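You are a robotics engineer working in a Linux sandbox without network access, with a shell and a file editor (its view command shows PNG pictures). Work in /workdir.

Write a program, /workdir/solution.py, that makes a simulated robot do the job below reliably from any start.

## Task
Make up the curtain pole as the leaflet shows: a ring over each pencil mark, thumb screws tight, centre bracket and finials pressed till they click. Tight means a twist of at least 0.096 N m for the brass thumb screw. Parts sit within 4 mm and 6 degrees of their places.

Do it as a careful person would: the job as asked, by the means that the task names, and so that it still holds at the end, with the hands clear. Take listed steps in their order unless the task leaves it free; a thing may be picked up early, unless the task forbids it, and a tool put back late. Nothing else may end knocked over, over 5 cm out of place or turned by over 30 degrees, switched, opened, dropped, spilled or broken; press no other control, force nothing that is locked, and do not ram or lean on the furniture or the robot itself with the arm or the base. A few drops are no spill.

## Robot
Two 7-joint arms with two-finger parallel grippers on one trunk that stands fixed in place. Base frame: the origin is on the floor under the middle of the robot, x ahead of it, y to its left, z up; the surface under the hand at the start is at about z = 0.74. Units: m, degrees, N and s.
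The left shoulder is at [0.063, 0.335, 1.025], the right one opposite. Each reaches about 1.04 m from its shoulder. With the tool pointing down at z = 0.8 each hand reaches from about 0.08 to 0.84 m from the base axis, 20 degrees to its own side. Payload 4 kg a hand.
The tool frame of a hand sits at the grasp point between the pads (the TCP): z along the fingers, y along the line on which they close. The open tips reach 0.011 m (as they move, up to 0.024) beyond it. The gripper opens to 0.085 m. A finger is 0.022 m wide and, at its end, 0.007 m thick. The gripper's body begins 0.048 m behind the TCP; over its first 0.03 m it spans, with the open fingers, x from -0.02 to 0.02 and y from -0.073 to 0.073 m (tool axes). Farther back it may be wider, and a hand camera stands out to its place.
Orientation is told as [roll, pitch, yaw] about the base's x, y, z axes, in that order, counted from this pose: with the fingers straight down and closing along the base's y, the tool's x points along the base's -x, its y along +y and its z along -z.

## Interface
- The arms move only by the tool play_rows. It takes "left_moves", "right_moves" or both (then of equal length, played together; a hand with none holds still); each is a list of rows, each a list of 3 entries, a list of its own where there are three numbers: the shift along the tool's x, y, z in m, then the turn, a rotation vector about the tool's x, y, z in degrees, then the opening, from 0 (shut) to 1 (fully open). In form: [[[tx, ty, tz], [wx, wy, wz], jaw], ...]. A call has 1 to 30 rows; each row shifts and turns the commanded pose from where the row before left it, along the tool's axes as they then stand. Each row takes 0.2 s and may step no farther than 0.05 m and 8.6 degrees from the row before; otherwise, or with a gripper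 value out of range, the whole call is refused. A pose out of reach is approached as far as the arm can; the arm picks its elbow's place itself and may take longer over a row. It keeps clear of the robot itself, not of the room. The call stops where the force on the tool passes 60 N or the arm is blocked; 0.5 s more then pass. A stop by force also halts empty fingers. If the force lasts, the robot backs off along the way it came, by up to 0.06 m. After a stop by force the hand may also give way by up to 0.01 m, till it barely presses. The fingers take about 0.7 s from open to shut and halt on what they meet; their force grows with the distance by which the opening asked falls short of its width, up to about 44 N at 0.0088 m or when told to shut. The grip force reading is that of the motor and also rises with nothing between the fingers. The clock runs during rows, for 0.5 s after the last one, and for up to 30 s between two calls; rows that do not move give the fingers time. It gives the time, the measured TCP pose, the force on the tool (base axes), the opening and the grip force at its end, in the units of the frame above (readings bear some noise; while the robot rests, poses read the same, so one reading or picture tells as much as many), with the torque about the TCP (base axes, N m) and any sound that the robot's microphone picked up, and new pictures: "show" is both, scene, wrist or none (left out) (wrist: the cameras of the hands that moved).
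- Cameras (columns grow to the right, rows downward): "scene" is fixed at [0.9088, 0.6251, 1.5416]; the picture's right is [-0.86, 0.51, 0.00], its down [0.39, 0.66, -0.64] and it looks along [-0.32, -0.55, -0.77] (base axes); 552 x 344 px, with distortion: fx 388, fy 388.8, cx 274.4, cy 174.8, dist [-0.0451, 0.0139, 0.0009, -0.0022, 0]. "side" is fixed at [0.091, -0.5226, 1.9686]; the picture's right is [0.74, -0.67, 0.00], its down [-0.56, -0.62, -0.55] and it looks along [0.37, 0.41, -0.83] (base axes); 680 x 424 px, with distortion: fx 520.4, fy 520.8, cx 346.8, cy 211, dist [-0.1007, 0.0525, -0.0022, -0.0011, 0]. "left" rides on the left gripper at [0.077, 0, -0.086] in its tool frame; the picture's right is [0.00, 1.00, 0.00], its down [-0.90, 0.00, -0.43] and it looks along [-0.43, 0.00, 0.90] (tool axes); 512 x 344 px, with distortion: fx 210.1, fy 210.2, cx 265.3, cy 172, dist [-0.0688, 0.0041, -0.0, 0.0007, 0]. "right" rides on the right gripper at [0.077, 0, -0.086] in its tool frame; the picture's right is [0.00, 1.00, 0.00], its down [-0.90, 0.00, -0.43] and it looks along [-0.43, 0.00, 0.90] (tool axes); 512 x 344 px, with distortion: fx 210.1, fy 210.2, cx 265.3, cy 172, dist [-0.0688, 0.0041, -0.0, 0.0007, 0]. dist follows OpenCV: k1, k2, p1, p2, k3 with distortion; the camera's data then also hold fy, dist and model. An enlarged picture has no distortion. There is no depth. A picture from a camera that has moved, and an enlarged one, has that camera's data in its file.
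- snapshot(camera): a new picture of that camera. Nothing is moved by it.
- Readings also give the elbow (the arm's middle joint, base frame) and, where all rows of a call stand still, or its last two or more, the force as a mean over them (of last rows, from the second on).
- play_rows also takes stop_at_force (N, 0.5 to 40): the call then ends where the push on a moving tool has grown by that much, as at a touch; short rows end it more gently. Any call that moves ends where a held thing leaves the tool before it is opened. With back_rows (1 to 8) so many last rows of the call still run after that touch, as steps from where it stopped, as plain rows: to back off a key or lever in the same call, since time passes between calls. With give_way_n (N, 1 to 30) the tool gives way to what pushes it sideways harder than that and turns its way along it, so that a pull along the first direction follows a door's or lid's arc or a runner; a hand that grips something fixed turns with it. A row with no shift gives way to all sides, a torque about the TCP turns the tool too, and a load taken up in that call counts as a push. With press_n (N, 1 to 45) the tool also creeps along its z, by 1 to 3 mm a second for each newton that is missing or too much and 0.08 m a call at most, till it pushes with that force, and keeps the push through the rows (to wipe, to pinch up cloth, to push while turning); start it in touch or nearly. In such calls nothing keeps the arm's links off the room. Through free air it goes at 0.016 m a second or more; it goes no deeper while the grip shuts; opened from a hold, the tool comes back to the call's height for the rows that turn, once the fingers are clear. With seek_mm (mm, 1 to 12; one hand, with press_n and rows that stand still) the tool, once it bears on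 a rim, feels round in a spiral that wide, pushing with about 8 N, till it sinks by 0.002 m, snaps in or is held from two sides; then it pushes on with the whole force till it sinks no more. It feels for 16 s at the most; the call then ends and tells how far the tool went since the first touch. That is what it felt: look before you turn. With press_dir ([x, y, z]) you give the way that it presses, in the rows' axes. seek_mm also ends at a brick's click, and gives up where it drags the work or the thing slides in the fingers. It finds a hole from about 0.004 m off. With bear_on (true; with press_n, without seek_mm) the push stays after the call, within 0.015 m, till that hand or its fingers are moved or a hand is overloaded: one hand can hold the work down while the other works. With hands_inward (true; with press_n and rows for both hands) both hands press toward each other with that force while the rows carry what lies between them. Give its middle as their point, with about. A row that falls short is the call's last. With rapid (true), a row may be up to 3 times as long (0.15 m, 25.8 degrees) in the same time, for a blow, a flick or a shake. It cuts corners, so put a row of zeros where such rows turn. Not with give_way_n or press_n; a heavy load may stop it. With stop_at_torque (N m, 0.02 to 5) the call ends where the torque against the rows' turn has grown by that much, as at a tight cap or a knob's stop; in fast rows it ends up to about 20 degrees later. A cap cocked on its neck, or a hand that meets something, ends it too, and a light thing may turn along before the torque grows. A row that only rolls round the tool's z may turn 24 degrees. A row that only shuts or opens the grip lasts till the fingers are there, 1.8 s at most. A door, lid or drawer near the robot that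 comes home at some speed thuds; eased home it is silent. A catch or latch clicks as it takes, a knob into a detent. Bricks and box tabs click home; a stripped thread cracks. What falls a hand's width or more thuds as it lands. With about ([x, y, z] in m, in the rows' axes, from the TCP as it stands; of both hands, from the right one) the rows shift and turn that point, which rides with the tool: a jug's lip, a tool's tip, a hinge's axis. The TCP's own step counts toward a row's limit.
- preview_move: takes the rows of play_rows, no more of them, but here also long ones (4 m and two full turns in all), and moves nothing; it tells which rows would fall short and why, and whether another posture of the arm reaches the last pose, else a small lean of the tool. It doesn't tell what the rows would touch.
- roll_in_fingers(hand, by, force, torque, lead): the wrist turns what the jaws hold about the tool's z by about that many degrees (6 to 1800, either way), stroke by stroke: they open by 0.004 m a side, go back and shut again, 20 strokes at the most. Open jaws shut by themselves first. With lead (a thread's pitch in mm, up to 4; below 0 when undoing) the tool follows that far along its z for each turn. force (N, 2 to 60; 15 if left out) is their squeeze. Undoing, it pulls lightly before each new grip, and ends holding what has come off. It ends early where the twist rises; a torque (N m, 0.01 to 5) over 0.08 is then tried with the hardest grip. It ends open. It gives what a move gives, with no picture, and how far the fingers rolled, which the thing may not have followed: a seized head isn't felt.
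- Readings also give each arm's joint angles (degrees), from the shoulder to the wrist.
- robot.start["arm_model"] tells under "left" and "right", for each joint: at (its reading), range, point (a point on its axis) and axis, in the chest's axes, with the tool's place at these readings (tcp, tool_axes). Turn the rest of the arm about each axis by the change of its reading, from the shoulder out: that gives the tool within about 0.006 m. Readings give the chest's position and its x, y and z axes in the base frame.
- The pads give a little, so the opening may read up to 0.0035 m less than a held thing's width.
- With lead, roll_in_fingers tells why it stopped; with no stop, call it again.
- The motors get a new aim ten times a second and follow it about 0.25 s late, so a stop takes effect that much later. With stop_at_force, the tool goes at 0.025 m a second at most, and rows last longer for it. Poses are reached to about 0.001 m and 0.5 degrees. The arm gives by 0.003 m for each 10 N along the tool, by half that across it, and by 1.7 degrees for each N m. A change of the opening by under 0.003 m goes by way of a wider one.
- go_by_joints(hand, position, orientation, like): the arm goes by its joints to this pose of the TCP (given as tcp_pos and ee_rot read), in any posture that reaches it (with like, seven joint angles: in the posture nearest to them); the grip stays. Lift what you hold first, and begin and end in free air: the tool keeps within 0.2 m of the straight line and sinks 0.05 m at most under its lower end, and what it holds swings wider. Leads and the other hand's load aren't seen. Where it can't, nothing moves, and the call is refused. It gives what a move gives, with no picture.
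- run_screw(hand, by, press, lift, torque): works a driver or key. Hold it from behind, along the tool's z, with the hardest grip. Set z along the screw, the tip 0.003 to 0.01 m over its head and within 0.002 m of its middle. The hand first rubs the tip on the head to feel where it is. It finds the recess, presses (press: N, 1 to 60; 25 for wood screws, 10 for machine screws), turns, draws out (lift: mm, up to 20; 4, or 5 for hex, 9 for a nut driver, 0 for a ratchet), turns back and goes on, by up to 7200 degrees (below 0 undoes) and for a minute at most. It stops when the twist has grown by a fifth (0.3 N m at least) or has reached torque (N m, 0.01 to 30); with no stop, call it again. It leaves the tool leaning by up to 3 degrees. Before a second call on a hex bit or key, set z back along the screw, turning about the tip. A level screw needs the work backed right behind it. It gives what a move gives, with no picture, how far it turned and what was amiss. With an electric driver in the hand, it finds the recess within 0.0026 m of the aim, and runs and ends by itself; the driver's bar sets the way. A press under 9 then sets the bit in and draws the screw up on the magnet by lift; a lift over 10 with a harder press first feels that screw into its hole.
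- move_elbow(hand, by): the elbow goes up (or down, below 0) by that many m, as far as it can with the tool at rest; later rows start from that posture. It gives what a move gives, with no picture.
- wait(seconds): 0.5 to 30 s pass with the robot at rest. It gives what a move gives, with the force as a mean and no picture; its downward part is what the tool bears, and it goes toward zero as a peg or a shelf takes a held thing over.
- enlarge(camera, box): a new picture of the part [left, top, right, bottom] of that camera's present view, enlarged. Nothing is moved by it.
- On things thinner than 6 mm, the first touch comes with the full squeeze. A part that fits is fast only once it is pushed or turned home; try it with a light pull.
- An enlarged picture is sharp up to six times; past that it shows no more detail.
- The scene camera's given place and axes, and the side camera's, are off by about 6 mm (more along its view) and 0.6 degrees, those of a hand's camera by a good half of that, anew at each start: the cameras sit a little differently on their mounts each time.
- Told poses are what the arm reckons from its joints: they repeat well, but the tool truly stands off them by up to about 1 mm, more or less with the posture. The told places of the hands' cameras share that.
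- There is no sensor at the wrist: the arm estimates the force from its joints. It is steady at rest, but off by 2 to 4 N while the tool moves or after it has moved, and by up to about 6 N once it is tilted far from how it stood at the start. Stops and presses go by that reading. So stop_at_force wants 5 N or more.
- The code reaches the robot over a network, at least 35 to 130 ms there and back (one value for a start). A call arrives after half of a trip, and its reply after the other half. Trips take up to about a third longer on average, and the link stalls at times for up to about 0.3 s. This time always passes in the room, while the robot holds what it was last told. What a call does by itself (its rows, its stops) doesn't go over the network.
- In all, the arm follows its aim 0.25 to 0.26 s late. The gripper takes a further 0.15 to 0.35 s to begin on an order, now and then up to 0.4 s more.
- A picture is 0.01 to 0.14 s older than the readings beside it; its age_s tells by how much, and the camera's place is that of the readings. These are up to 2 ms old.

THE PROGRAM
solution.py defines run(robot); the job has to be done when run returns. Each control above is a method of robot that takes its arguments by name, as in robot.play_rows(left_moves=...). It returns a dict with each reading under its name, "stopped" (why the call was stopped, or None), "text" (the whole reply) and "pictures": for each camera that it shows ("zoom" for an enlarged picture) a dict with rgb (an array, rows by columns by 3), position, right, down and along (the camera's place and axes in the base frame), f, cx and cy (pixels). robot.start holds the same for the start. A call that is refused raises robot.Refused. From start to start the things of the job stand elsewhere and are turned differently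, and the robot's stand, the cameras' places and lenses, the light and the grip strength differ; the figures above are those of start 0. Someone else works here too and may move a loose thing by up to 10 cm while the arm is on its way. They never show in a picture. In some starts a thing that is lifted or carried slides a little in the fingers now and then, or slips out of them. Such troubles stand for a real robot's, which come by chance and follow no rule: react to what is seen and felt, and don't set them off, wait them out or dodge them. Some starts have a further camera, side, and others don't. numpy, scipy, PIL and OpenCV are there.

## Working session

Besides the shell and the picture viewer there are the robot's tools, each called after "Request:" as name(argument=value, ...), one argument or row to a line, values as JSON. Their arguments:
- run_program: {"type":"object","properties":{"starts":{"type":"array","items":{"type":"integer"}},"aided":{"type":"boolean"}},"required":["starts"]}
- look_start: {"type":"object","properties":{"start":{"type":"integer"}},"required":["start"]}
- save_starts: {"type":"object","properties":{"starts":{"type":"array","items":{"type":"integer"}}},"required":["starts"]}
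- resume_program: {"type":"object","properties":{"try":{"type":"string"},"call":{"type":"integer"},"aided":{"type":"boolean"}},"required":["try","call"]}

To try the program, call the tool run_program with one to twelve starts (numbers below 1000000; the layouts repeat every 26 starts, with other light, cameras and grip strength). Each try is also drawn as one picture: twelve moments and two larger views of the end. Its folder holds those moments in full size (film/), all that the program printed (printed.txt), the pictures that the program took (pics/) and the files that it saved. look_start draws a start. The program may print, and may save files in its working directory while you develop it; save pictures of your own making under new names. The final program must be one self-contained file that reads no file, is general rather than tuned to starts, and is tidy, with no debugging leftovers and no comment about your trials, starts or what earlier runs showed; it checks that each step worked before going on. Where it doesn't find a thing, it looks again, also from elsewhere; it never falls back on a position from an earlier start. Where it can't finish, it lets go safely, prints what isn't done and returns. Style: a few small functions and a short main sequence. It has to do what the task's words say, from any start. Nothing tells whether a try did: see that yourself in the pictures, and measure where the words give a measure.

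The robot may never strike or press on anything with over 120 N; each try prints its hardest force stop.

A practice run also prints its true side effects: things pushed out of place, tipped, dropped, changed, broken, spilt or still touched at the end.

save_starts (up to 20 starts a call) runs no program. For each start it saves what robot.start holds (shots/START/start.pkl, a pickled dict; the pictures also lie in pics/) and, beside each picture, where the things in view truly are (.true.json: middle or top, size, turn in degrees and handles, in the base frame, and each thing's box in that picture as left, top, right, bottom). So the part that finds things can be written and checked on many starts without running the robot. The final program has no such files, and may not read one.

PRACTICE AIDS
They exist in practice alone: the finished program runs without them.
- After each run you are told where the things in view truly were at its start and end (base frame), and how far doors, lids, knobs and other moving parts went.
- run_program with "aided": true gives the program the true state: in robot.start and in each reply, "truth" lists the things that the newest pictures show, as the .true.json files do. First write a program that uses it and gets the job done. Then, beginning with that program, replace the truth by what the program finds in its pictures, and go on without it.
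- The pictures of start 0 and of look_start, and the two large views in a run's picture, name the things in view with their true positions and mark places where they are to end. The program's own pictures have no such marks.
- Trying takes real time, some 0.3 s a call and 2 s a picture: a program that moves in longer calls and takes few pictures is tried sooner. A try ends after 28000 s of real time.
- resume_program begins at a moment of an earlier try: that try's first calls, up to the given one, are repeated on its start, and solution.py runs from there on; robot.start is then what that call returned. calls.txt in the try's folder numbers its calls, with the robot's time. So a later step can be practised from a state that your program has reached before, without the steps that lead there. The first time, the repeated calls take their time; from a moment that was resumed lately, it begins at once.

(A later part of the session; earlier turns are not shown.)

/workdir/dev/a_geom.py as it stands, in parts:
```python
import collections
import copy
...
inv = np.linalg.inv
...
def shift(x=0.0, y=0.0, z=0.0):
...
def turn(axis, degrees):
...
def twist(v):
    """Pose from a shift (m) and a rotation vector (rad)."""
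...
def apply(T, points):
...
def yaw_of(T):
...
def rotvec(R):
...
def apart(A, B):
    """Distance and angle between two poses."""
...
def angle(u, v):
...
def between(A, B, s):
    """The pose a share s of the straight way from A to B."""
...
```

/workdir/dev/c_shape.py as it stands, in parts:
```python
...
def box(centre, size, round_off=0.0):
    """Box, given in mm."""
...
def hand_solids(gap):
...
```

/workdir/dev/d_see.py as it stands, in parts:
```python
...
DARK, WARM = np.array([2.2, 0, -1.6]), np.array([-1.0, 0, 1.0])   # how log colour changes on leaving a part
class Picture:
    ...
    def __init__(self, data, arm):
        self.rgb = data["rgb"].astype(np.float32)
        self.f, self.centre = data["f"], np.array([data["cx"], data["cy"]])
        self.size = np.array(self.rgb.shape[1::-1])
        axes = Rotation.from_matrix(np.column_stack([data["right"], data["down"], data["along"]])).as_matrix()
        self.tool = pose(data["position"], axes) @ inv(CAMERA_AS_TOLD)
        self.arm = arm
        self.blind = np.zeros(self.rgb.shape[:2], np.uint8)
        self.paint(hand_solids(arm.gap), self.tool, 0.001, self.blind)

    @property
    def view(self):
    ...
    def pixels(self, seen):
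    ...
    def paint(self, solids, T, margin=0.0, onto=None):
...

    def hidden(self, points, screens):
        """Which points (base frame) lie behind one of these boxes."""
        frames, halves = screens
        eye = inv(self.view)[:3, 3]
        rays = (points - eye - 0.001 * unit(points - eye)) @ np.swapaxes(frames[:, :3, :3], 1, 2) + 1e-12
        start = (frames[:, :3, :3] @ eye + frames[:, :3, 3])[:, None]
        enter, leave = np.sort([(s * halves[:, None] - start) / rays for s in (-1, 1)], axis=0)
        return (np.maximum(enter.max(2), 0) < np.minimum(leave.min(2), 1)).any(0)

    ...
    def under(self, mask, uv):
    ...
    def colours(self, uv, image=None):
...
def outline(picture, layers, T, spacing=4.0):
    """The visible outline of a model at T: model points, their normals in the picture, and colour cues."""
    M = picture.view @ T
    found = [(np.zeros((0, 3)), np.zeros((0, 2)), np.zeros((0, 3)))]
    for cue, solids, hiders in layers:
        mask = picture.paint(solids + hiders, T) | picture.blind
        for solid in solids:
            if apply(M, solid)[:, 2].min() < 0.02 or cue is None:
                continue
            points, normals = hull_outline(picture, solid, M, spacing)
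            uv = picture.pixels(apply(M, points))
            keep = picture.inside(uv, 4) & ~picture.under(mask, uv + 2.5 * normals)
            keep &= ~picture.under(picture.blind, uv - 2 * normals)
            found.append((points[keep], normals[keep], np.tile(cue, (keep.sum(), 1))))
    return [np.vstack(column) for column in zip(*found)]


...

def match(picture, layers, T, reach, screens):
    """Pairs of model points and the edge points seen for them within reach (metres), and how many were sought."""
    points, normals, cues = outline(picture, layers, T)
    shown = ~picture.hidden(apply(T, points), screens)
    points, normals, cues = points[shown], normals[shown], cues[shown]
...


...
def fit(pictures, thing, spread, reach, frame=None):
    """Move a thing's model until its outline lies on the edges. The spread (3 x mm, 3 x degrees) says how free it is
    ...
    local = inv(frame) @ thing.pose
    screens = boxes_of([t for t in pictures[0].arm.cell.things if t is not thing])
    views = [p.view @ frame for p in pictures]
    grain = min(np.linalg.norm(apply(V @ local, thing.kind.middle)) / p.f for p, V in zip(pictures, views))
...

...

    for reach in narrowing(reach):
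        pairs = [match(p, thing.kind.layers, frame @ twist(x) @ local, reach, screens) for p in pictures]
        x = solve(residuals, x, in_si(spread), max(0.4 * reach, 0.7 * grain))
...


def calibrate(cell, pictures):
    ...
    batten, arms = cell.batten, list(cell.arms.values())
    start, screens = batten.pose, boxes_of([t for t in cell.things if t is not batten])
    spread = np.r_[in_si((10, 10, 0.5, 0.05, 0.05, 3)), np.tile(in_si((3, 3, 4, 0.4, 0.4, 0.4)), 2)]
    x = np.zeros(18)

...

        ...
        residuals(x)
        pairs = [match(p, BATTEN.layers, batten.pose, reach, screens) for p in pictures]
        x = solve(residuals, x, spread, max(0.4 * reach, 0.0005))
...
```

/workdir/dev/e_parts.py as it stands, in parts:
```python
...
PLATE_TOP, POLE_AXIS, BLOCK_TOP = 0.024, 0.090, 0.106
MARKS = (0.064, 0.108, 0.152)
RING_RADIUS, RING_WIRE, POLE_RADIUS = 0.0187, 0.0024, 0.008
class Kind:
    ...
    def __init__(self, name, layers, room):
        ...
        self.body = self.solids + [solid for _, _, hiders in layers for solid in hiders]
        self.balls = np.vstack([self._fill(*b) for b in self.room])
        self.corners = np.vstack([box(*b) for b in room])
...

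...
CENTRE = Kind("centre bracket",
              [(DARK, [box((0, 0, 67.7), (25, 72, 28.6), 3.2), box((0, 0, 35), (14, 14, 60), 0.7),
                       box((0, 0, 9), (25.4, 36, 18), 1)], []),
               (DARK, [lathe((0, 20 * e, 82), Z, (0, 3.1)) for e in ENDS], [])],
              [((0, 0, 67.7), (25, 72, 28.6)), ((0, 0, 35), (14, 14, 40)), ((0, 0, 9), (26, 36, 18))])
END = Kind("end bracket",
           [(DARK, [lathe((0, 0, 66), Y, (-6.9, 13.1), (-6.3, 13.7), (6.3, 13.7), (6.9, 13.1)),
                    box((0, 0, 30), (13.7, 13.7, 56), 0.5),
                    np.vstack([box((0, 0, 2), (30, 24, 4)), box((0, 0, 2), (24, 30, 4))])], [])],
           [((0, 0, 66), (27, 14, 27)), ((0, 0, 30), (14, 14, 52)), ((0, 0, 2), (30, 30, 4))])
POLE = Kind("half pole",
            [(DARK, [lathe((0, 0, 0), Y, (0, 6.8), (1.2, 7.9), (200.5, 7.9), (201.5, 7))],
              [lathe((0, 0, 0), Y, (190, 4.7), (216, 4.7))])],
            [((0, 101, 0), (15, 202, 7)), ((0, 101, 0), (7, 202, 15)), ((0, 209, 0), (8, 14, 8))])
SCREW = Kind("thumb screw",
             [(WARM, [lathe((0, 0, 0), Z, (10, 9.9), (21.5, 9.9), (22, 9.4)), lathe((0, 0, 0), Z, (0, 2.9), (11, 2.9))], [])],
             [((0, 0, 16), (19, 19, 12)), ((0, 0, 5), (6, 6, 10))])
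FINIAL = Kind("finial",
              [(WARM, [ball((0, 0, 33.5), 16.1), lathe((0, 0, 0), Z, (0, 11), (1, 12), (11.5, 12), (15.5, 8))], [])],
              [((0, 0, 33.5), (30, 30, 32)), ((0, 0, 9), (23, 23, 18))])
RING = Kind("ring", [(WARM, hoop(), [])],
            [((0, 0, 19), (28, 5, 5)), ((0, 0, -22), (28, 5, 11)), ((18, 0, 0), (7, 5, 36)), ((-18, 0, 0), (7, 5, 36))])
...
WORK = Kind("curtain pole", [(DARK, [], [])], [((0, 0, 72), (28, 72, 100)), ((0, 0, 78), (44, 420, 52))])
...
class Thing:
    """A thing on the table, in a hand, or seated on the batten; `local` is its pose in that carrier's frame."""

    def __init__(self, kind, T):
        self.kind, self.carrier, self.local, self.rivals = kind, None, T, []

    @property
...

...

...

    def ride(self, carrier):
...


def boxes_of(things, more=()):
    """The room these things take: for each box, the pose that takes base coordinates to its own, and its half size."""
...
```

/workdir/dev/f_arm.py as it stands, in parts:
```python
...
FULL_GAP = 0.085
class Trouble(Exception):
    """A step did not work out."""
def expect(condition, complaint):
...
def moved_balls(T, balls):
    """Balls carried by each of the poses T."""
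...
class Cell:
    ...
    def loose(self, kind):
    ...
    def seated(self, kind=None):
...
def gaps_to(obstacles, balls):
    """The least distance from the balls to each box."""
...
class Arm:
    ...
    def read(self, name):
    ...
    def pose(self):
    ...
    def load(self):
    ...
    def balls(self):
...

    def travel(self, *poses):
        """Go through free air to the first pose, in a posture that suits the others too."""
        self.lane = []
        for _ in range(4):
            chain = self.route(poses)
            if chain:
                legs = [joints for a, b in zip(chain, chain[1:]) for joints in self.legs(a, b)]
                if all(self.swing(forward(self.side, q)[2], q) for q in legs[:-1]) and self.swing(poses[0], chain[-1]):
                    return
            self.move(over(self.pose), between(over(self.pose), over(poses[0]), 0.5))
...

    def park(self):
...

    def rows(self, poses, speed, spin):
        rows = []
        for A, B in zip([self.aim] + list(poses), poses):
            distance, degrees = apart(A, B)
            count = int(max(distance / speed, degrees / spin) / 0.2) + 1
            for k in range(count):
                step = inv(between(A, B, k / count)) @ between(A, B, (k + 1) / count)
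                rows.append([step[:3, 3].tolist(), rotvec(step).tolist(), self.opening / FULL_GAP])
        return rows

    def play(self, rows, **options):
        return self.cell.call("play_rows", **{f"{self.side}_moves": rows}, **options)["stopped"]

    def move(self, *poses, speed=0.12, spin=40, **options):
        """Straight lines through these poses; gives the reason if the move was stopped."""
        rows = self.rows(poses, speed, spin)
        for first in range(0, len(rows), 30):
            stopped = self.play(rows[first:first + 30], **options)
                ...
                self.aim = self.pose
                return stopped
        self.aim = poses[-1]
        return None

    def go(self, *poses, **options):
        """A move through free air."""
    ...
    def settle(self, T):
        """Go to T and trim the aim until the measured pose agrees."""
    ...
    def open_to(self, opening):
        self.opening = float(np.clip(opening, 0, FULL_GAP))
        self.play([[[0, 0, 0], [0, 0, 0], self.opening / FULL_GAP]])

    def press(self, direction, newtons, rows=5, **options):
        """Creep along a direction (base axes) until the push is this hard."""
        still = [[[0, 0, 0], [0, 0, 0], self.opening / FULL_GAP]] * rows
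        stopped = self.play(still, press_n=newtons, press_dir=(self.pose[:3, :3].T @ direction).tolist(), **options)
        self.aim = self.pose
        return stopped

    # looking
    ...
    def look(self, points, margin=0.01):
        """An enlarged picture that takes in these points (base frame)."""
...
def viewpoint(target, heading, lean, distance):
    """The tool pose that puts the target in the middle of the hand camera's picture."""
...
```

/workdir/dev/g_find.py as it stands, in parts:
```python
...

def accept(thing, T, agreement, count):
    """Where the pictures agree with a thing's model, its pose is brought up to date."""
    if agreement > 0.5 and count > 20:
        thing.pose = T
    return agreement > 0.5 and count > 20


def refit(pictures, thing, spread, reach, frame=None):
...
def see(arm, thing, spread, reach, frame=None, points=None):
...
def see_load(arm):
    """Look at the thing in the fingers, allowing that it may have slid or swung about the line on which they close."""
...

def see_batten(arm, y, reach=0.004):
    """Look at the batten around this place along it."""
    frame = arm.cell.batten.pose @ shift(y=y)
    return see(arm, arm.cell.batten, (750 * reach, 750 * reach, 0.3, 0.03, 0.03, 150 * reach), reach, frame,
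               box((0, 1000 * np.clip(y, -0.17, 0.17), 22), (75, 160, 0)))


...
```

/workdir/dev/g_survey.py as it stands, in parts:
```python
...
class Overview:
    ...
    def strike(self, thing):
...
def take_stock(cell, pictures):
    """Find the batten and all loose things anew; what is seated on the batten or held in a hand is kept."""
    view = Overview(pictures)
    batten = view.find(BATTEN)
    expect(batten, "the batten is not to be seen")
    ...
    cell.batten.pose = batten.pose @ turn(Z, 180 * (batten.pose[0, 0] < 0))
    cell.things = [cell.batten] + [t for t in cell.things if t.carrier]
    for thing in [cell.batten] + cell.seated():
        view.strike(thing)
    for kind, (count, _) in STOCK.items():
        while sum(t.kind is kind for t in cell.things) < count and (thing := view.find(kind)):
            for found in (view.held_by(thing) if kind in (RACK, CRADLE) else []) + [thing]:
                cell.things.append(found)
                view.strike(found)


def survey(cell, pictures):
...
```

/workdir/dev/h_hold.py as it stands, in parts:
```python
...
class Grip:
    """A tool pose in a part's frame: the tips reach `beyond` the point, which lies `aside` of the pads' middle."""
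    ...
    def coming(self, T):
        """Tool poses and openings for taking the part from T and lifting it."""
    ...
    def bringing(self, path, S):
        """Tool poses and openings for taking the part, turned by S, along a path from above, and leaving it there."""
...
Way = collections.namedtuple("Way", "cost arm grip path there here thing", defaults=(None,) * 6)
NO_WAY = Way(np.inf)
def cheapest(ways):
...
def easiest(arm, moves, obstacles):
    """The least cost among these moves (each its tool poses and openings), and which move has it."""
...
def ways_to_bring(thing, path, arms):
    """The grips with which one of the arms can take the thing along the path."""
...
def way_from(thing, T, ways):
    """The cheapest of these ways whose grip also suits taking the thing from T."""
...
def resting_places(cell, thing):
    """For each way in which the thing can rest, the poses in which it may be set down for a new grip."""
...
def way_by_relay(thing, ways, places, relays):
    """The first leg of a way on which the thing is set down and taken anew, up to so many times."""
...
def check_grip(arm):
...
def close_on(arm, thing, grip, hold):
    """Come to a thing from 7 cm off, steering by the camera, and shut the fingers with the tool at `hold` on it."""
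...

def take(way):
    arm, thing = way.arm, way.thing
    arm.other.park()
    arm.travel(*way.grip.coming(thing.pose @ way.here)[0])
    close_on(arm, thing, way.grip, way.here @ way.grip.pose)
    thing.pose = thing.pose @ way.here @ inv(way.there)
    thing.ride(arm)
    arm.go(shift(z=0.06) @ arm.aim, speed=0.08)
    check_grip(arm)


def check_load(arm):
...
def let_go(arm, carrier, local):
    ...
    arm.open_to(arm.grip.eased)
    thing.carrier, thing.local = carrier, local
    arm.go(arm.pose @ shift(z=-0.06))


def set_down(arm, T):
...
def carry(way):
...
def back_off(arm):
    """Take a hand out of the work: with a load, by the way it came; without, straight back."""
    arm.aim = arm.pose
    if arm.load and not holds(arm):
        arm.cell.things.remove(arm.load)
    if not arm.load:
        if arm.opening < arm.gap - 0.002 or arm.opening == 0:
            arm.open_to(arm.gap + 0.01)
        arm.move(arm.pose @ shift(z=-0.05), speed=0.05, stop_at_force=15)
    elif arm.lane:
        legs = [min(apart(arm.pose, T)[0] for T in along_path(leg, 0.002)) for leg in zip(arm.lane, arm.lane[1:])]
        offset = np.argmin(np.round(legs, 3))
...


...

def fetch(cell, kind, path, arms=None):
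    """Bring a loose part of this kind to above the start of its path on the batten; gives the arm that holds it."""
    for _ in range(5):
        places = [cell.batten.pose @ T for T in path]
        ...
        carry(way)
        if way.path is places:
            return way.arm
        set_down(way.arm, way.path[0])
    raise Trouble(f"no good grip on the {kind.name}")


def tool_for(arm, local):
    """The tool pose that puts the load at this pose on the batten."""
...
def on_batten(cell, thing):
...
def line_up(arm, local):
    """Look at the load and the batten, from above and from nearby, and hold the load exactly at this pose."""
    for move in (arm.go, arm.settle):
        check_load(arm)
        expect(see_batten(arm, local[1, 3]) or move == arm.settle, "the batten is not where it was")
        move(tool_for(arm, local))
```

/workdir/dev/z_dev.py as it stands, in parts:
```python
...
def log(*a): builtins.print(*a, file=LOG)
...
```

View /workdir/pics/m2.png

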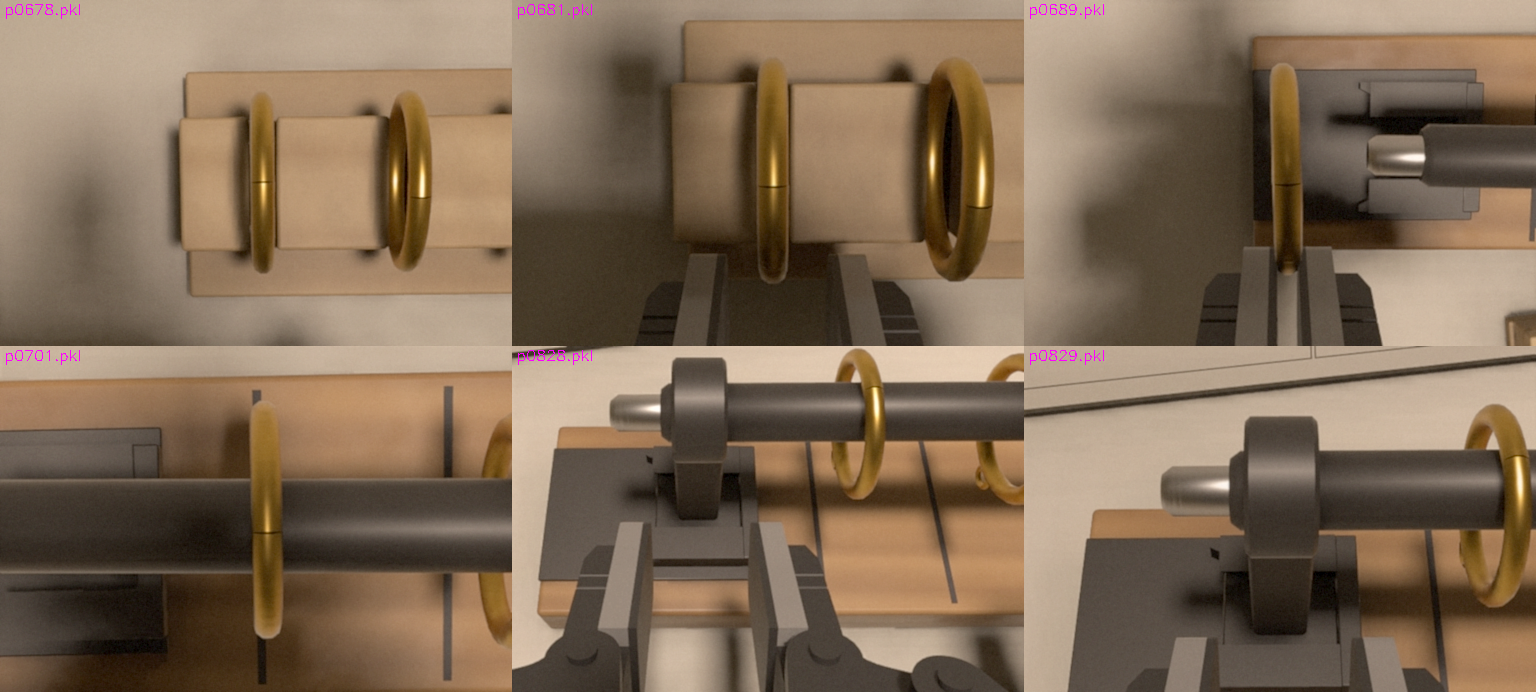

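```bash
cd /workdir/dev; python3 - <<'E'
import re
def sub(f,a,b,n=1):
    s=open(f).read(); assert s.count(a)>=1,(f,a); open(f,'w').write(s.replace(a,b) if n==0 else s.replace(a,b,n))

# ---- rows in the robot's own resolution
sub('f_arm.py','''    def rows(self, poses, speed, spin):
        rows = []
        for A, B in zip([self.aim] + list(poses), poses):
            distance, degrees = apart(A, B)
            count = int(max(distance / speed, degrees / spin) / 0.2) + 1
            for k in range(count):
                step = inv(between(A, B, k / count)) @ between(A, B, (k + 1) / count)
                rows.append([step[:3, 3].tolist(), rotvec(step).tolist(), self.opening / FULL_GAP])
        return rows
''','''    def rows(self, poses, speed, spin):
        """Rows that take the aim through these poses; each makes up for the rounding of the one before."""
        rows = []
        for goal in poses:
            start = self.aim
            distance, degrees = apart(start, goal)
            count = int(max(distance / speed, degrees / spin) / 0.2) + 1
            for k in range(count):
                step = inv(self.aim) @ between(start, goal, (k + 1) / count)
                offset, rotation = step[:3, 3].round(4), rotvec(step).round(1)
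                rows.append([offset.tolist(), rotation.tolist(), self.opening / FULL_GAP])
                self.aim = self.aim @ twist(np.r_[offset, np.radians(rotation)])
        return rows

    def still(self, count=1):
        return [[[0, 0, 0], [0, 0, 0], self.opening / FULL_GAP]] * count
''')
sub('f_arm.py','''                return stopped
        self.aim = poses[-1]
        return None''','''                return stopped
        return None''')
sub('f_arm.py','''        for _ in range(4):
            distance, degrees = apart(self.pose, T)
            if distance < 0.00055 and degrees < 0.5:
                break
            self.move(between(self.aim, self.aim @ inv(self.pose) @ T, 0.6))
''','''        for _ in range(2):
            distance, degrees = apart(self.pose, T)
            if distance > 0.0008 or degrees > 0.7:
                self.move(between(self.aim, self.aim @ inv(self.pose) @ T, 0.6))
''')
sub('f_arm.py','''        self.play([[[0, 0, 0], [0, 0, 0], self.opening / FULL_GAP]])

    def press(self, direction, newtons, rows=5, **options):
        """Creep along a direction (base axes) until the push is this hard."""
        still = [[[0, 0, 0], [0, 0, 0], self.opening / FULL_GAP]] * rows
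        stopped = self.play(still, press_n=newtons, press_dir=(self.pose[:3, :3].T @ direction).tolist(), **options)
        self.aim = self.pose
        return stopped
''','''        self.play(self.still())

    def press(self, direction, newtons, **options):
        """Creep along a direction (batten axes) until the push is this hard."""
        along = (inv(self.pose) @ self.cell.batten.pose)[:3, :3] @ direction
        self.play(self.still(8), press_n=newtons, press_dir=along.tolist(), **options)
        self.aim = self.pose
''')
sub('f_arm.py','''        if self.aim is None''' if 0 else '''    def travel(self, *poses):
        """Go through free air to the first pose, in a posture that suits the others too."""
        self.lane = []
''','''    def travel(self, *poses):
        """Go through free air to the first pose, in a posture that suits the others too."""
        self.lane = []
''')

# ---- seeing: the other hand is blind too; dark on dark is not sought
sub('d_see.py','''        self.paint(hand_solids(arm.gap), self.tool, 0.001, self.blind)
''','''        self.paint(hand_solids(arm.gap), self.tool, 0.001, self.blind)
        self.paint(hand_solids(arm.other.gap), arm.other.pose, 0.003, self.blind)
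''')
sub('d_see.py','''    def hidden(self, points, screens):
        """Which points (base frame) lie behind one of these boxes."""
        frames, halves = screens
''','''    def surround(self, thing):
        """Note what else may hide a thing, and where something as dark as it is lies behind it."""
        others = [t for t in self.arm.cell.things if t is not thing]
        self.screens, self.murk = boxes_of(others), np.zeros_like(self.blind)
        for other in others:
            self.paint(other.kind.dark, other.pose, onto=self.murk)

    def hidden(self, points):
        """Which points (base frame) lie behind other things."""
        frames, halves = self.screens
''')
sub('d_see.py','''        mask = picture.paint(solids + hiders, T) | picture.blind
        for solid in solids:
            if apply(M, solid)[:, 2].min() < 0.02 or cue is None:
''','''        mask = picture.paint(solids + hiders, T) | picture.blind | picture.murk * (cue is DARK)
        for solid in solids:
            if apply(M, solid)[:, 2].min() < 0.02:
''')
sub('d_see.py','def match(picture, layers, T, reach, screens):','def match(picture, layers, T, reach):')
sub('d_see.py','picture.hidden(apply(T, points), screens)','picture.hidden(apply(T, points))')
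sub('d_see.py','''    screens = boxes_of([t for t in pictures[0].arm.cell.things if t is not thing])
''','''    for picture in pictures:
        picture.surround(thing)
''')
sub('d_see.py','local, reach, screens) for p','local, reach) for p')
sub('d_see.py','''    start, screens = batten.pose, boxes_of([t for t in cell.things if t is not batten])
''','''    start = batten.pose
    for picture in pictures:
        picture.surround(batten)
''')
sub('d_see.py','batten.pose, reach, screens) for p','batten.pose, reach) for p')
sub('e_parts.py','''        self.balls = np.vstack([self._fill''','''        self.dark = [solid for cue, solids, _ in layers for solid in solids if cue is DARK]
        self.balls = np.vstack([self._fill''')
sub('e_parts.py','''    """A thing on the table, in a hand, or seated on the batten; `local` is its pose in that carrier's frame."""

    def __init__(self, kind, T):
        self.kind, self.carrier, self.local, self.rivals = kind, None, T, []
''','''    """A thing on the table, in a hand, or seated on the batten; `local` is its pose in that carrier's frame,
    `place` the pose on the batten for which it is meant."""

    def __init__(self, kind, T):
        self.kind, self.carrier, self.local, self.place = kind, None, T, None
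        self.rivals, self.missing, self.fast = [], False, False
''')

# ---- finding along the batten
sub('g_find.py','''def see_batten(arm, y, reach=0.004):
    """Look at the batten around this place along it."""
    frame = arm.cell.batten.pose @ shift(y=y)
    return see(arm, arm.cell.batten, (750 * reach, 750 * reach, 0.3, 0.03, 0.03, 150 * reach), reach, frame,
               box((0, 1000 * np.clip(y, -0.17, 0.17), 22), (75, 160, 0)))
''','''def fit_along(picture, thing, spread, reach, frame):
    """Like fit; where the outline agrees poorly, the thing is also sought up to 3 cm away along the batten."""
    believed, along = thing.pose, picture.arm.cell.batten.pose[:3, 1]
    best = fit([picture], thing, spread, reach, frame)
    for offset in (0, 0.012, -0.012, 0.024, -0.024):
        if best[1] < 0.8:
            thing.pose = pose(offset * along) @ believed
            other = fit([picture], thing, np.multiply(spread, 1.5), 0.007, pose(offset * along) @ frame)
            best = other if other[1] > best[1] + 0.1 else best
    thing.pose = believed
    return best


def see_batten(arm, y, reach=0.004):
    """Look at the batten around this place along it. Its long edges alone agree anywhere, so more must."""
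    batten = arm.cell.batten
    picture = arm.look(apply(batten.pose, box((0, 1000 * np.clip(y, -0.17, 0.17), 22), (75, 160, 0))), 0.003 + reach)
    spread = (750 * reach, 750 * reach, 0.3, 0.03, 0.03, 150 * reach)
    return accept(batten, *fit_along(picture, batten, spread, reach, batten.pose @ shift(y=y)), least=0.7)


def check_batten(arm, y, reach=0.004):
    expect(see_batten(arm, y, reach), "the batten is not where it was")
''')
sub('g_find.py','''def accept(thing, T, agreement, count):
    """Where the pictures agree with a thing's model, its pose is brought up to date."""
    if agreement > 0.5 and count > 20:
        thing.pose = T
    return agreement > 0.5 and count > 20
''','''def accept(thing, T, agreement, count, least=0.5):
    """Where the pictures agree with a thing's model, its pose is brought up to date."""
    agrees = agreement > least and count > 20
    if agrees:
        thing.pose = T
    return agrees
''')
sub('g_survey.py','''    """Find the batten and all loose things anew; what is seated on the batten or held in a hand is kept."""
''','''    """Find the batten and all loose things anew; what is seated on the batten or held in a hand is kept.
    A part that was missed in its place is given up there only if it turns up on the table."""
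''')
sub('g_survey.py','''    cell.things = [cell.batten] + [t for t in cell.things if t.carrier]
    for thing in [cell.batten] + cell.seated():
        view.strike(thing)
''','''    missed = [t for t in cell.seated() if t.missing]
    for thing in [cell.batten] + cell.seated():
        view.strike(thing)
    cell.things = [cell.batten] + [t for t in cell.things if t.carrier and t not in missed]
''')
sub('g_survey.py','''                cell.things.append(found)
                view.strike(found)
''','''                cell.things.append(found)
                view.strike(found)
        cell.things += [t for t in missed if t.kind is kind][:max(count - sum(t.kind is kind for t in cell.things), 0)]
''')

# ---- holding
sub('h_hold.py','''def take(way):
    arm, thing = way.arm, way.thing
    arm.other.park()
    arm.travel(*way.grip.coming(thing.pose @ way.here)[0])
    close_on(arm, thing, way.grip, way.here @ way.grip.pose)
    thing.pose = thing.pose @ way.here @ inv(way.there)
    thing.ride(arm)
    arm.go(shift(z=0.06) @ arm.aim, speed=0.08)
    check_grip(arm)
''','''def grasp(way):
    arm, thing = way.arm, way.thing
    arm.other.park()
    arm.travel(*way.grip.coming(thing.pose @ way.here)[0])
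    close_on(arm, thing, way.grip, way.here @ way.grip.pose)
    thing.pose = thing.pose @ way.here @ inv(way.there)
    thing.ride(arm)
''')
sub('h_hold.py','''    take(way)
    lane = way.grip.bringing(way.path, way.there)[0]
    way.arm.travel(*lane)
    way.arm.lane = lane[:-1]
''','''    arm, lane = way.arm, way.grip.bringing(way.path, way.there)[0]
    grasp(way)
    arm.go(shift(z=0.06) @ arm.aim, speed=0.08)
    check_grip(arm)
    arm.travel(*lane)
    check_grip(arm)
    arm.lane = lane[:-1]
''')
sub('h_hold.py','''    thing.carrier, thing.local = carrier, local
    arm.go(arm.pose @ shift(z=-0.06))
''','''    thing.carrier, thing.local, arm.lane = carrier, local, []
    arm.go(arm.pose @ shift(z=-0.06))
''')
sub('h_hold.py','''    arm.aim = arm.pose
    if arm.load and not holds(arm):
        arm.cell.things.remove(arm.load)
    if not arm.load:
        if arm.opening < arm.gap - 0.002 or arm.opening == 0:
            arm.open_to(arm.gap + 0.01)
        arm.move(arm.pose @ shift(z=-0.05), speed=0.05, stop_at_force=15)
    elif arm.lane:
''','''    cell, arm.aim = arm.cell, arm.pose
    if arm.load and not holds(arm):
        lost = arm.load
        lost.missing = True
        lost.ride(cell.batten)
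        if lost.place is None or not arm.lane:
            cell.things.remove(lost)
    if not arm.load:
        if arm.gap > 0.002 and arm.opening == 0:
            arm.open_to(arm.gap + 0.01)
        if gaps_to(cell.obstacles(), moved_balls(arm.pose, arm.balls())).min() < 0.015:
            arm.move(arm.pose @ shift(z=-0.05), speed=0.05, stop_at_force=15)
    elif arm.lane:
''')
sub('h_hold.py','''def fetch(cell, kind, path, arms=None):
    """Bring a loose part of this kind to above the start of its path on the batten; gives the arm that holds it."""
''','''def fetch(cell, kind, path, arms=None):
    """Bring a loose part of this kind to above the start of a path to its place; gives the arm that holds it."""
''')
sub('h_hold.py','''        if way.path is places:
            return way.arm
''','''        if way.path is places:
            way.thing.place = path[-1]
            check_load(way.arm)
            check_batten(way.arm, path[0][1, 3])
            return way.arm
''')
sub('h_hold.py','''    """Look at the load and the batten, from above and from nearby, and hold the load exactly at this pose."""
    for move in (arm.go, arm.settle):
        check_load(arm)
        expect(see_batten(arm, local[1, 3]) or move == arm.settle, "the batten is not where it was")
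        move(tool_for(arm, local))
''','''    """Bring the load to this pose on the batten, look at both from there, and trim."""
    arm.go(tool_for(arm, local))
    check_load(arm)
    check_batten(arm, local[1, 3])
    arm.settle(tool_for(arm, local))
''')
E
cat > i_steps.py <<'E'


# ---------------------------------------------------------------- places on the batten (end is 1 or -1, along its y)

POLE_START, POLE_END, SLEEVE_MIDDLE, SHOE_STOP = 0.002, 0.204, 0.02, 0.1945
DROOP = 2.3          # degrees by which a half pole hangs in the centre bracket until its end bracket carries it
THREAD, THREAD_LENGTH = 6 * 360, 0.006     # from a thumb screw's first touch to its seat
FLUTES = 24
HANGING = POLE_RADIUS + RING_WIRE - RING_RADIUS


def facing(end):
    return turn(Z, 90 - 90 * end)


def sleeve(end):
    """The frame about which a half pole tilts; y points to the pole's tip."""
    return facing(end) @ shift(0, SLEEVE_MIDDLE, POLE_AXIS)


def pole_place(end, droop=0.0):
    return sleeve(end) @ turn(X, -droop) @ shift(y=POLE_START - SLEEVE_MIDDLE)


def screw_place(end, to_go=0.0):
    return shift(0, SLEEVE_MIDDLE * end, POLE_AXIS + POLE_RADIUS + THREAD_LENGTH * to_go / THREAD)


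def around(pole, y, drop=0.0):
    """The place of a ring that is around a seated pole, at this distance along the batten."""
    start, along = pole.local[:3, 3], pole.local[:3, 1]
    return pose(start + along * (y - start[1]) / along[1] + drop * Z)


def seated_at(cell, kind, place):
    return next((t for t in cell.seated(kind) if apart(t.place, place)[0] < 0.01 and t.place[1, 3] * place[1, 3] >= 0), None)


def pole_at(cell, end):
    return seated_at(cell, POLE, pole_place(end))


def arm_at(cell, end):
    return cell.arms["left" if end > 0 else "right"]


def see_pole(arms, end, droop_spread):
    cell = arms[0].cell
    pole = pole_at(cell, end)
    pictures = [arm.look(apply(pole.pose, box((0, 130, 0), (16, 180, 16)))) for arm in arms]
    return refit(pictures, pole, (0.4, 2, 0.4, droop_spread, 0, 1), 0.004, cell.batten.pose @ sleeve(end))


# ---------------------------------------------------------------- pressing, holding down and checking

def hand_boxes(T, gap):
    """The room that a hand takes, roughly."""
    return [(T @ shift(x, 0, z), size) for x, z, size in (
        (0, 0.005, (0.03, gap + 0.03, 0.045)), (0, -0.05, (0.042, 0.6 * gap + 0.085, 0.07)),
        (0, -0.2, (0.088, 0.088, 0.24)), (0.07, -0.135, (0.07, 0.09, 0.125)))]


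def bring_tips(arm, points, direction, beside):
    """Bring the shut fingers just short of one of these points of the work, to push along a direction (batten
    frame), clear of the other hand at the poses `beside`. Gives the pose to go back to."""
    cell = arm.cell
    toward = [cell.batten.pose @ pose(point, Rotation.align_vectors(direction, -Z)[0].as_matrix()) for point in points]
    tips = [T @ Grip((0, 0, 0), heading, lean, 0, 0, -0.009 * (lean > 0)).pose
            for T in toward for lean in (0, 20, 35, 50) for heading in range(0, 360, 30)]
    back = cell.batten.pose[:3, :3] @ -direction
    moves = [([pose(0.025 * back) @ T, pose(0.008 * back) @ T, pose(0.007 * back) @ T], [0, 0]) for T in tips]
    room = [(T, np.add(size, 0.04)) for tool in beside for T, size in hand_boxes(tool, arm.other.gap)]
    cost, k = easiest(arm, moves, cell.obstacles(more=room))
    expect(np.isfinite(cost), "no room to press on the work")
    arm.open_to(0)
    arm.travel(*moves[k][0])
    arm.go(moves[k][0][-1])
    return moves[k][0][0]


@contextlib.contextmanager
def held_down(arm, end, beside=()):
    """While this arm pushes along the batten at one end, the other holds it down toward the other end."""
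    helper = arm.other
    points = [(0, -0.238 * end, PLATE_TOP)] + [(-0.026, -y * end, 0.022) for y in (0.086, 0.13)]
    back = bring_tips(helper, points, -Z, [arm.pose, *beside])
    helper.press(-Z, 25, bear_on=True)
    yield
    helper.go(back)


def press_till_click(arm, part, direction, forces):
    """Press along a direction, harder each time, until the part has been heard to click."""
    for newtons in forces:
        if not arm.cell.clicked:
            arm.press(direction, newtons)
    arm.press(direction, 1)
    part.fast = arm.cell.clicked


def push_with_tips(arm, part, point, direction, forces):
    """Push a seated part home by a point of it."""
    back = bring_tips(arm, [apply(part.local, point)], direction, [arm.other.pose])
    arm.cell.clicked = False
    press_till_click(arm, part, direction, forces)
    arm.go(back)


def push_inward(cell, part, point, end, forces):
    arm = arm_at(cell, end)
    arm.park()
    with held_down(arm, end):
        push_with_tips(arm, part, point, -end * Y, forces)


def look_over(cell, y):
    """Bring the nearer hand's camera before this place along the batten; gives the arm."""
    target = apply(cell.batten.pose, (0, y, 0.07))
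    arm = arm_at(cell, target[1] + 0.06)
    arm.other.park()
    view = viewpoint(target, yaw_of(cell.batten.pose), 55, 0.22)
    if apart(arm.pose, view)[0] > 0.05:
        arm.travel(view)
    return arm


def sits(arm, part):
    """Whether a part is seen within 3 mm and 4 degrees of its place."""
    middle = pose(part.kind.middle)
    check_batten(arm, (part.place @ middle)[1, 3])
    picture = arm.look(apply(part.pose, part.kind.corners), 0.012)
    spread = (1.5, 3, 1, 3, 0, 5) if part.kind is RING else (1, 3, 1, 1, 1, 1)
    part.missing = not accept(part, *fit_along(picture, part, spread, 0.004, part.pose @ middle))
    distance, degrees = apart(part.local @ middle, part.place @ middle)
    log('    PLACE', part.kind.name, not part.missing, np.round((part.local @ middle - part.place @ middle)[:3, 3] * 1000, 1), round(degrees, 1))
    return not part.missing and distance < 0.003 and degrees < 4


def confirm(cell, part, mend):
    """Look at a part that has been left on the batten, and mend its seat if need be."""
    for tries_left in (2, 1, 0):
        if sits(look_over(cell, apply(part.place, part.kind.middle)[1]), part):
            return
        expect(tries_left and not part.missing, f"the {part.kind.name} is not in its place")
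        mend()


def slide_in(arm, start, home, direction, newtons):
    """Slide the load from one pose on the batten to another, a little past it, and see that it got there."""
    for _ in range(3):
        line_up(arm, start)
        arm.move(tool_for(arm, pose(0.003 * direction) @ home), speed=0.025, stop_at_force=newtons)
        check_batten(arm, home[1, 3], reach=0.007)
        check_grip(arm)
        see_load(arm)
        log('    SHORT', (home[:3, 3] - on_batten(arm.cell, arm.load)[:3, 3]) * 1000)
        if (home[:3, 3] - on_batten(arm.cell, arm.load)[:3, 3]) @ direction < 0.003:
            return
    raise Trouble(f"the {arm.load.kind.name} does not go in")


# ---------------------------------------------------------------- the leaflet's steps
# Each step does what is still to be done of it, and then looks at the result.

def make_room(cell):
    """Parts that the growing work would hem in are first moved to where the hands can get at them."""
    work = Thing(WORK, np.eye(4))
    work.carrier = cell.batten
    for thing in cell.loose(SCREW) + cell.loose(END) + cell.loose(FINIAL):
        ways = [Way(0.4 * rank, arm, grip) for arm in cell.arms.values() for rank, grip in enumerate(thing.kind.grips)]
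        cell.things.append(work)
        later, places = way_from(thing, thing.pose, ways).cost, resting_places(cell, thing)
        cell.things.remove(work)
        if later > way_from(thing, thing.pose, ways).cost + 12:
            way = way_by_relay(thing, ways, places, 1)
            if way is not NO_WAY:
                carry(way)
                set_down(way.arm, way.path[0])


def fit_centre_bracket(cell):
    home = shift(z=PLATE_TOP)
    if not seated_at(cell, CENTRE, home):
        start = shift(z=0.022) @ home
        arm = fetch(cell, CENTRE, [start, home])
        cell.clicked = False
        slide_in(arm, start, shift(z=0.003) @ home, -Z, 8)
        press_till_click(arm, arm.load, -Z, (12, 20))
        let_go(arm, cell.batten, home)
    bracket = seated_at(cell, CENTRE, home)

    def press():
        push_with_tips(look_over(cell, 0), bracket, (0, 0, BLOCK_TOP - PLATE_TOP), -Z, (15, 28, 40))

    confirm(cell, bracket, press)
    if not bracket.fast:
        press()
    expect(bracket.fast, "the centre bracket has not clicked")
    bracket.local = home


def fit_pole(cell, end):
    home = pole_place(end)
    if not pole_at(cell, end):
        start = home @ shift(y=0.042)
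        arm = fetch(cell, POLE, [start, home], [arm_at(cell, end)])
        with held_down(arm, end, [tool_for(arm, home)]):
            slide_in(arm, start, home, -end * Y, 14)
            arm.load.place = pole_place(end, DROOP)
            let_go(arm, cell.batten, arm.load.place)
    pole = pole_at(cell, end)
    confirm(cell, pole, lambda: push_inward(cell, pole, (0, 0.216, 0), end, (12,)))


def start_screw(cell, end):
    """Stand a thumb screw in its hole and give it the first part of a turn."""
    resting = screw_place(end, THREAD)
    start = shift(z=0.009) @ resting
    arm = fetch(cell, SCREW, [start, resting, resting @ turn(Z, -20), resting @ turn(Z, -40)])
    arm.load.place = screw_place(end)
    for _ in range(3):
        line_up(arm, start)
        arm.move(tool_for(arm, shift(z=-0.005) @ resting), speed=0.01, stop_at_force=5)
        height = on_batten(cell, arm.load)[2, 3] - resting[2, 3]
        log('    screw rests at', height * 1000)
        if height < 0.0014:
            break
    arm.move(*[tool_for(arm, shift(z=height - 0.002) @ resting @ turn(Z, -a)) for a in range(0, 41, 8)])
    let_go(arm, cell.batten, screw_place(end, THREAD - 40))


def flute_phase(picture, screw):
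    """Where the flutes of a screw's knob stand, as an angle in which a whole turn is one flute."""
    a = np.linspace(0, 2 * np.pi, 240, endpoint=False)
    rim = np.stack([np.c_[r * np.cos(a), r * np.sin(a), np.full(len(a), 0.0217)] for r in (0.0085, 0.009, 0.0095)])
    uv = picture.pixels(apply(picture.view @ screw.pose, rim))
    level = np.log(picture.colours(uv).sum(2) + 10)
    level -= ndimage.uniform_filter1d(level, len(a) // FLUTES, mode="wrap")
    return np.degrees(np.angle(np.sum(level * ~picture.under(picture.blind, uv) * np.exp(1j * FLUTES * a))))


def swings(cell, end, heading, grip, degrees):
    """Tool poses that turn a seated screw clockwise, about this heading of the hand."""
    steps = np.linspace(degrees / 2, -degrees / 2, int(degrees / 8.4) + 2)
    return [cell.batten.pose @ screw_place(end) @ turn(Z, heading + a) @ grip.pose for a in steps]


def stroke(arm, tools):
    """Grip the knob, turn it through these tool poses, let go and swing back."""
    arm.open_to(0)
    expect(abs(arm.gap - SCREW.grips[0].width) < 0.003, "the fingers have missed the thumb screw")
    arm.move(*tools[1:], spin=45)
    arm.opening = 0.028
    arm.play(arm.still() + arm.rows(tools[-2::-1], 0.1, 45))


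def see_knob(arm, screw):
    """Follow the batten, which may shift a little under the strokes, by the knob between the fingers."""
    picture = arm.look(apply(screw.pose, (0, 0, 0.018)), 0.02)
    local = screw.local
    screw.missing = not refit([picture], screw, (5, 5, 0.1, 0.1, 0.1, 0), 0.007)
    expect(not screw.missing, "the thumb screw is not in its hole")
    drift, phase = screw.pose @ inv(local) @ inv(arm.cell.batten.pose), flute_phase(picture, screw)
    arm.cell.batten.pose, screw.local = drift @ arm.cell.batten.pose, local
    return phase


def reach_knob(cell, screw, end):
    """Bring a hand over a screw's knob; gives the arm, and the heading and grip that suit the strokes."""
    choices = [(arm, heading, grip) for arm in cell.arms.values() for heading in range(-60, 61, 15) for grip in SCREW.grips[:3]]
    moves = [swings(cell, end, heading, grip, 80)[::2] for _, heading, grip in choices]
    obstacles = cell.obstacles([screw])
    costs = [c[0].cost([m[0] @ shift(z=-0.06)] + m, [0.028] * len(m), obstacles) for c, m in zip(choices, moves)]
    expect(np.isfinite(min(costs)), "no room to turn the thumb screw")
    (arm, heading, grip), tools = choices[np.argmin(costs)], moves[np.argmin(costs)]
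    arm.other.park()
    arm.travel(tools[0] @ shift(z=-0.06), *tools)
    arm.open_to(0.034)
    check_batten(arm, 0)
    see_knob(arm, screw)
    arm.go(swings(cell, end, heading, grip, 80)[0])
    return arm, heading, grip


def tighten_screw(cell, screw, end):
    """Turn a started screw with long strokes to near its seat, then with short ones until the pads, at their
    hardest grip, slip on the knob twice running: that takes about twice the twist that counts as tight."""
    arm, heading, grip = reach_knob(cell, screw, end)
    to_go = min((screw.local[2, 3] - screw.place[2, 3]) / THREAD_LENGTH, 1) * THREAD
    for count in range(int(to_go - 100) // 80):
        if count % 6 == 0:
            see_knob(arm, screw)
            arm.settle(swings(cell, end, heading, grip, 80)[0])
        stroke(arm, swings(cell, end, heading, grip, 80))
        screw.local = screw_place(end, to_go - 80 * (count + 1))
    slips, short = 0, 1.5 * 360 / FLUTES
    arm.go(*swings(cell, end, heading + 25, grip, 30), swings(cell, end, heading, grip, short)[0])
    phase = see_knob(arm, screw)
    for _ in range(int(THREAD / short)):
        arm.settle(swings(cell, end, heading, grip, short)[0])
        stroke(arm, swings(cell, end, heading, grip, short))
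        before, phase = phase, see_knob(arm, screw)
        slips = slips + 1 if abs((phase - before + 180) % 360 - 180) < 50 else 0
        log('    flute', round((phase - before) % 360), slips)
        if slips == 2:
            screw.local, screw.fast = screw.place, True
            break
    arm.go(arm.aim @ shift(z=-0.06))
    expect(screw.fast, "the thumb screw does not get tight")


def fit_screw(cell, end):
    if not seated_at(cell, SCREW, screw_place(end)):
        start_screw(cell, end)
    screw = seated_at(cell, SCREW, screw_place(end))
    if not screw.fast:
        tighten_screw(cell, screw, end)
    confirm(cell, screw, lambda: tighten_screw(cell, screw, end))


def lower_ring(arm, end, y):
    """Take the ring, which is around the pole, to this place along it and let it hang there."""
    pole = pole_at(arm.cell, end)
    arm.go(tool_for(arm, around(pole, y)), speed=0.08)
    check_batten(arm, y)
    check_grip(arm)
    arm.settle(tool_for(arm, around(pole, y, HANGING + 0.002)))
    arm.move(tool_for(arm, around(pole, y, HANGING - 0.001)), speed=0.02)
    arm.load.place = around(pole, y, HANGING)
    let_go(arm, arm.cell.batten, arm.load.place)


def shift_ring(cell, ring, end, y):
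    """Take a ring that hangs beside its mark and hang it anew."""
    pole = pole_at(cell, end)
    path = [cell.batten.pose @ T for T in (ring.local, around(pole, ring.local[1, 3]), around(pole, y))]
    way = cheapest(ways_to_bring(ring, path, list(cell.arms.values())))
    expect(way is not NO_WAY, "no room to shift the ring")
    grasp(way._replace(here=way.there, thing=ring))
    way.arm.go(tool_for(way.arm, around(pole, on_batten(cell, ring)[1, 3])), speed=0.03)
    lower_ring(way.arm, end, y)


def hang_ring(cell, end, mark):
    pole, y = pole_at(cell, end), mark * end
    if not seated_at(cell, RING, around(pole, y, HANGING)):
        arm = fetch(cell, RING, [around(pole, 0.24 * end), around(pole, y), around(pole, y, HANGING + 0.0006)])
        arm.go(tool_for(arm, around(pole, 0.24 * end)))
        lower_ring(arm, end, y)
    ring = seated_at(cell, RING, around(pole, y, HANGING))
    ring.place = around(pole, y, HANGING)
    confirm(cell, ring, lambda: shift_ring(cell, ring, end, y))


@contextlib.contextmanager
def held_level(arm, end, beside):
    """While this arm works at the pose `beside`, the other takes the drooping pole between two rings and levels it."""
    cell, helper, pole = arm.cell, arm.other, pole_at(arm.cell, end)
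    point = np.array([0, (MARKS[0] + MARKS[1]) / 2 - POLE_START, 0])
    holds = [pose(point) @ turn(Y, -roll * end) @ Grip((0, 0, 0), -90, -skew, 0.016, 0.008).pose
             for skew in (15, 0, 30) for roll in (70, 55, 40)]
    moves = [([pole.pose @ hold @ shift(z=-0.06), pole.pose @ hold], [0.03]) for hold in holds]
    cost, k = easiest(helper, moves, cell.obstacles([pole], hand_boxes(beside, arm.gap)))
    expect(np.isfinite(cost), "no room to lift the half pole")
    helper.open_to(0.03)
    helper.travel(*moves[k][0])
    expect(see_pole([helper, arm], end, 0.5), "the half pole is not in its place")
    helper.go(pole.pose @ holds[k])
    helper.open_to(0)
    in_hand = inv(helper.pose) @ pole.pose
    pole.pose = helper.pose @ shift(y=-apply(in_hand, point)[1]) @ in_hand
    for _ in range(3):
        pivot, in_hand = cell.batten.pose @ sleeve(end), inv(helper.pose) @ pole.pose
        lift = pose(R=Rotation.align_vectors(Y, (inv(pivot) @ pole.pose)[:3, 1])[0].as_matrix())
        helper.settle(pivot @ lift @ inv(pivot) @ helper.pose)
        pole.pose = helper.pose @ in_hand
        see_pole([helper, arm], end, 1)
        if apart(around(pole, POLE_END * end), shift(0, POLE_END * end, POLE_AXIS))[0] < 0.001:
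            break
    yield
    helper.open_to(0.03)
    helper.go(helper.pose @ shift(z=-0.06))


def slide_into_shoe(arm, end, start, home):
    """Lower the end bracket onto the batten beyond the pole's tip, and slide it over the pole into its shoe."""
    for _ in range(3):
        line_up(arm, start)
        arm.move(tool_for(arm, shift(z=-0.008) @ start), speed=0.008, stop_at_force=6)
        sunk = on_batten(arm.cell, arm.load)[2, 3] - PLATE_TOP - 0.0005
        arm.move(tool_for(arm, shift(0, -0.003 * end, sunk) @ home), speed=0.02, stop_at_force=10)
        check_batten(arm, 0.17 * end, reach=0.007)
        check_grip(arm)
        if on_batten(arm.cell, arm.load)[1, 3] * end < SHOE_STOP + 0.003:
            return
        arm.go(tool_for(arm, shift(z=-0.004) @ start), speed=0.04)
    raise Trouble("the end bracket does not go into its shoe")


def fit_end_bracket(cell, end):
    home = shift(0, SHOE_STOP * end, PLATE_TOP)
    if not seated_at(cell, END, home):
        start = shift(0, 0.04 * end, 0.004) @ home
        beyond = shift(y=0.016 * end) @ start
        arm = fetch(cell, END, [beyond, start, shift(z=-0.004) @ start, home], [arm_at(cell, end)])
        with held_level(arm, end, tool_for(arm, home)):
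            arm.go(tool_for(arm, beyond))
            slide_into_shoe(arm, end, start, home)
        let_go(arm, cell.batten, home)
    bracket, pole = seated_at(cell, END, home), pole_at(cell, end)
    pole.local = pole.place = pole_place(end, 0.3)
    for ring in cell.seated(RING):
        if ring.place[1, 3] * end > 0:
            ring.local[2, 3] = around(pole, ring.local[1, 3], HANGING)[2, 3]
    confirm(cell, bracket, lambda: push_inward(cell, bracket, (0, 0.007 * end, 0.02), end, (12,)))


def fit_finial(cell, end):
    home = facing(end) @ shift(0, POLE_END, POLE_AXIS) @ turn(X, -90)
    if not seated_at(cell, FINIAL, home):
        start = home @ shift(z=0.022)
        arm = fetch(cell, FINIAL, [start, home], [arm_at(cell, end)])
        with held_down(arm, end, [tool_for(arm, home)]):
            cell.clicked = False
            slide_in(arm, start, home @ shift(z=0.003), -end * Y, 8)
            press_till_click(arm, arm.load, -end * Y, (10, 15, 20))
            let_go(arm, cell.batten, home)
    finial = seated_at(cell, FINIAL, home)

    def press():
        push_inward(cell, finial, (0, 0, 0.05), end, (12, 20, 28))

    confirm(cell, finial, press)
    if not finial.fast:
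        press()
    expect(finial.fast, "the finial has not clicked")
E
sed -i 's/^import collections$/import collections\nimport contextlib/' a_geom.py
grep -n "def see(" -A4 g_find.py
```

```text
24:def see(arm, thing, spread, reach, frame=None, points=None):
25-    points = apply(thing.pose, thing.kind.corners if points is None else points)
26-    return refit([arm.look(points, 0.003 + reach)], thing, spread, reach, frame)
27-
28-
```

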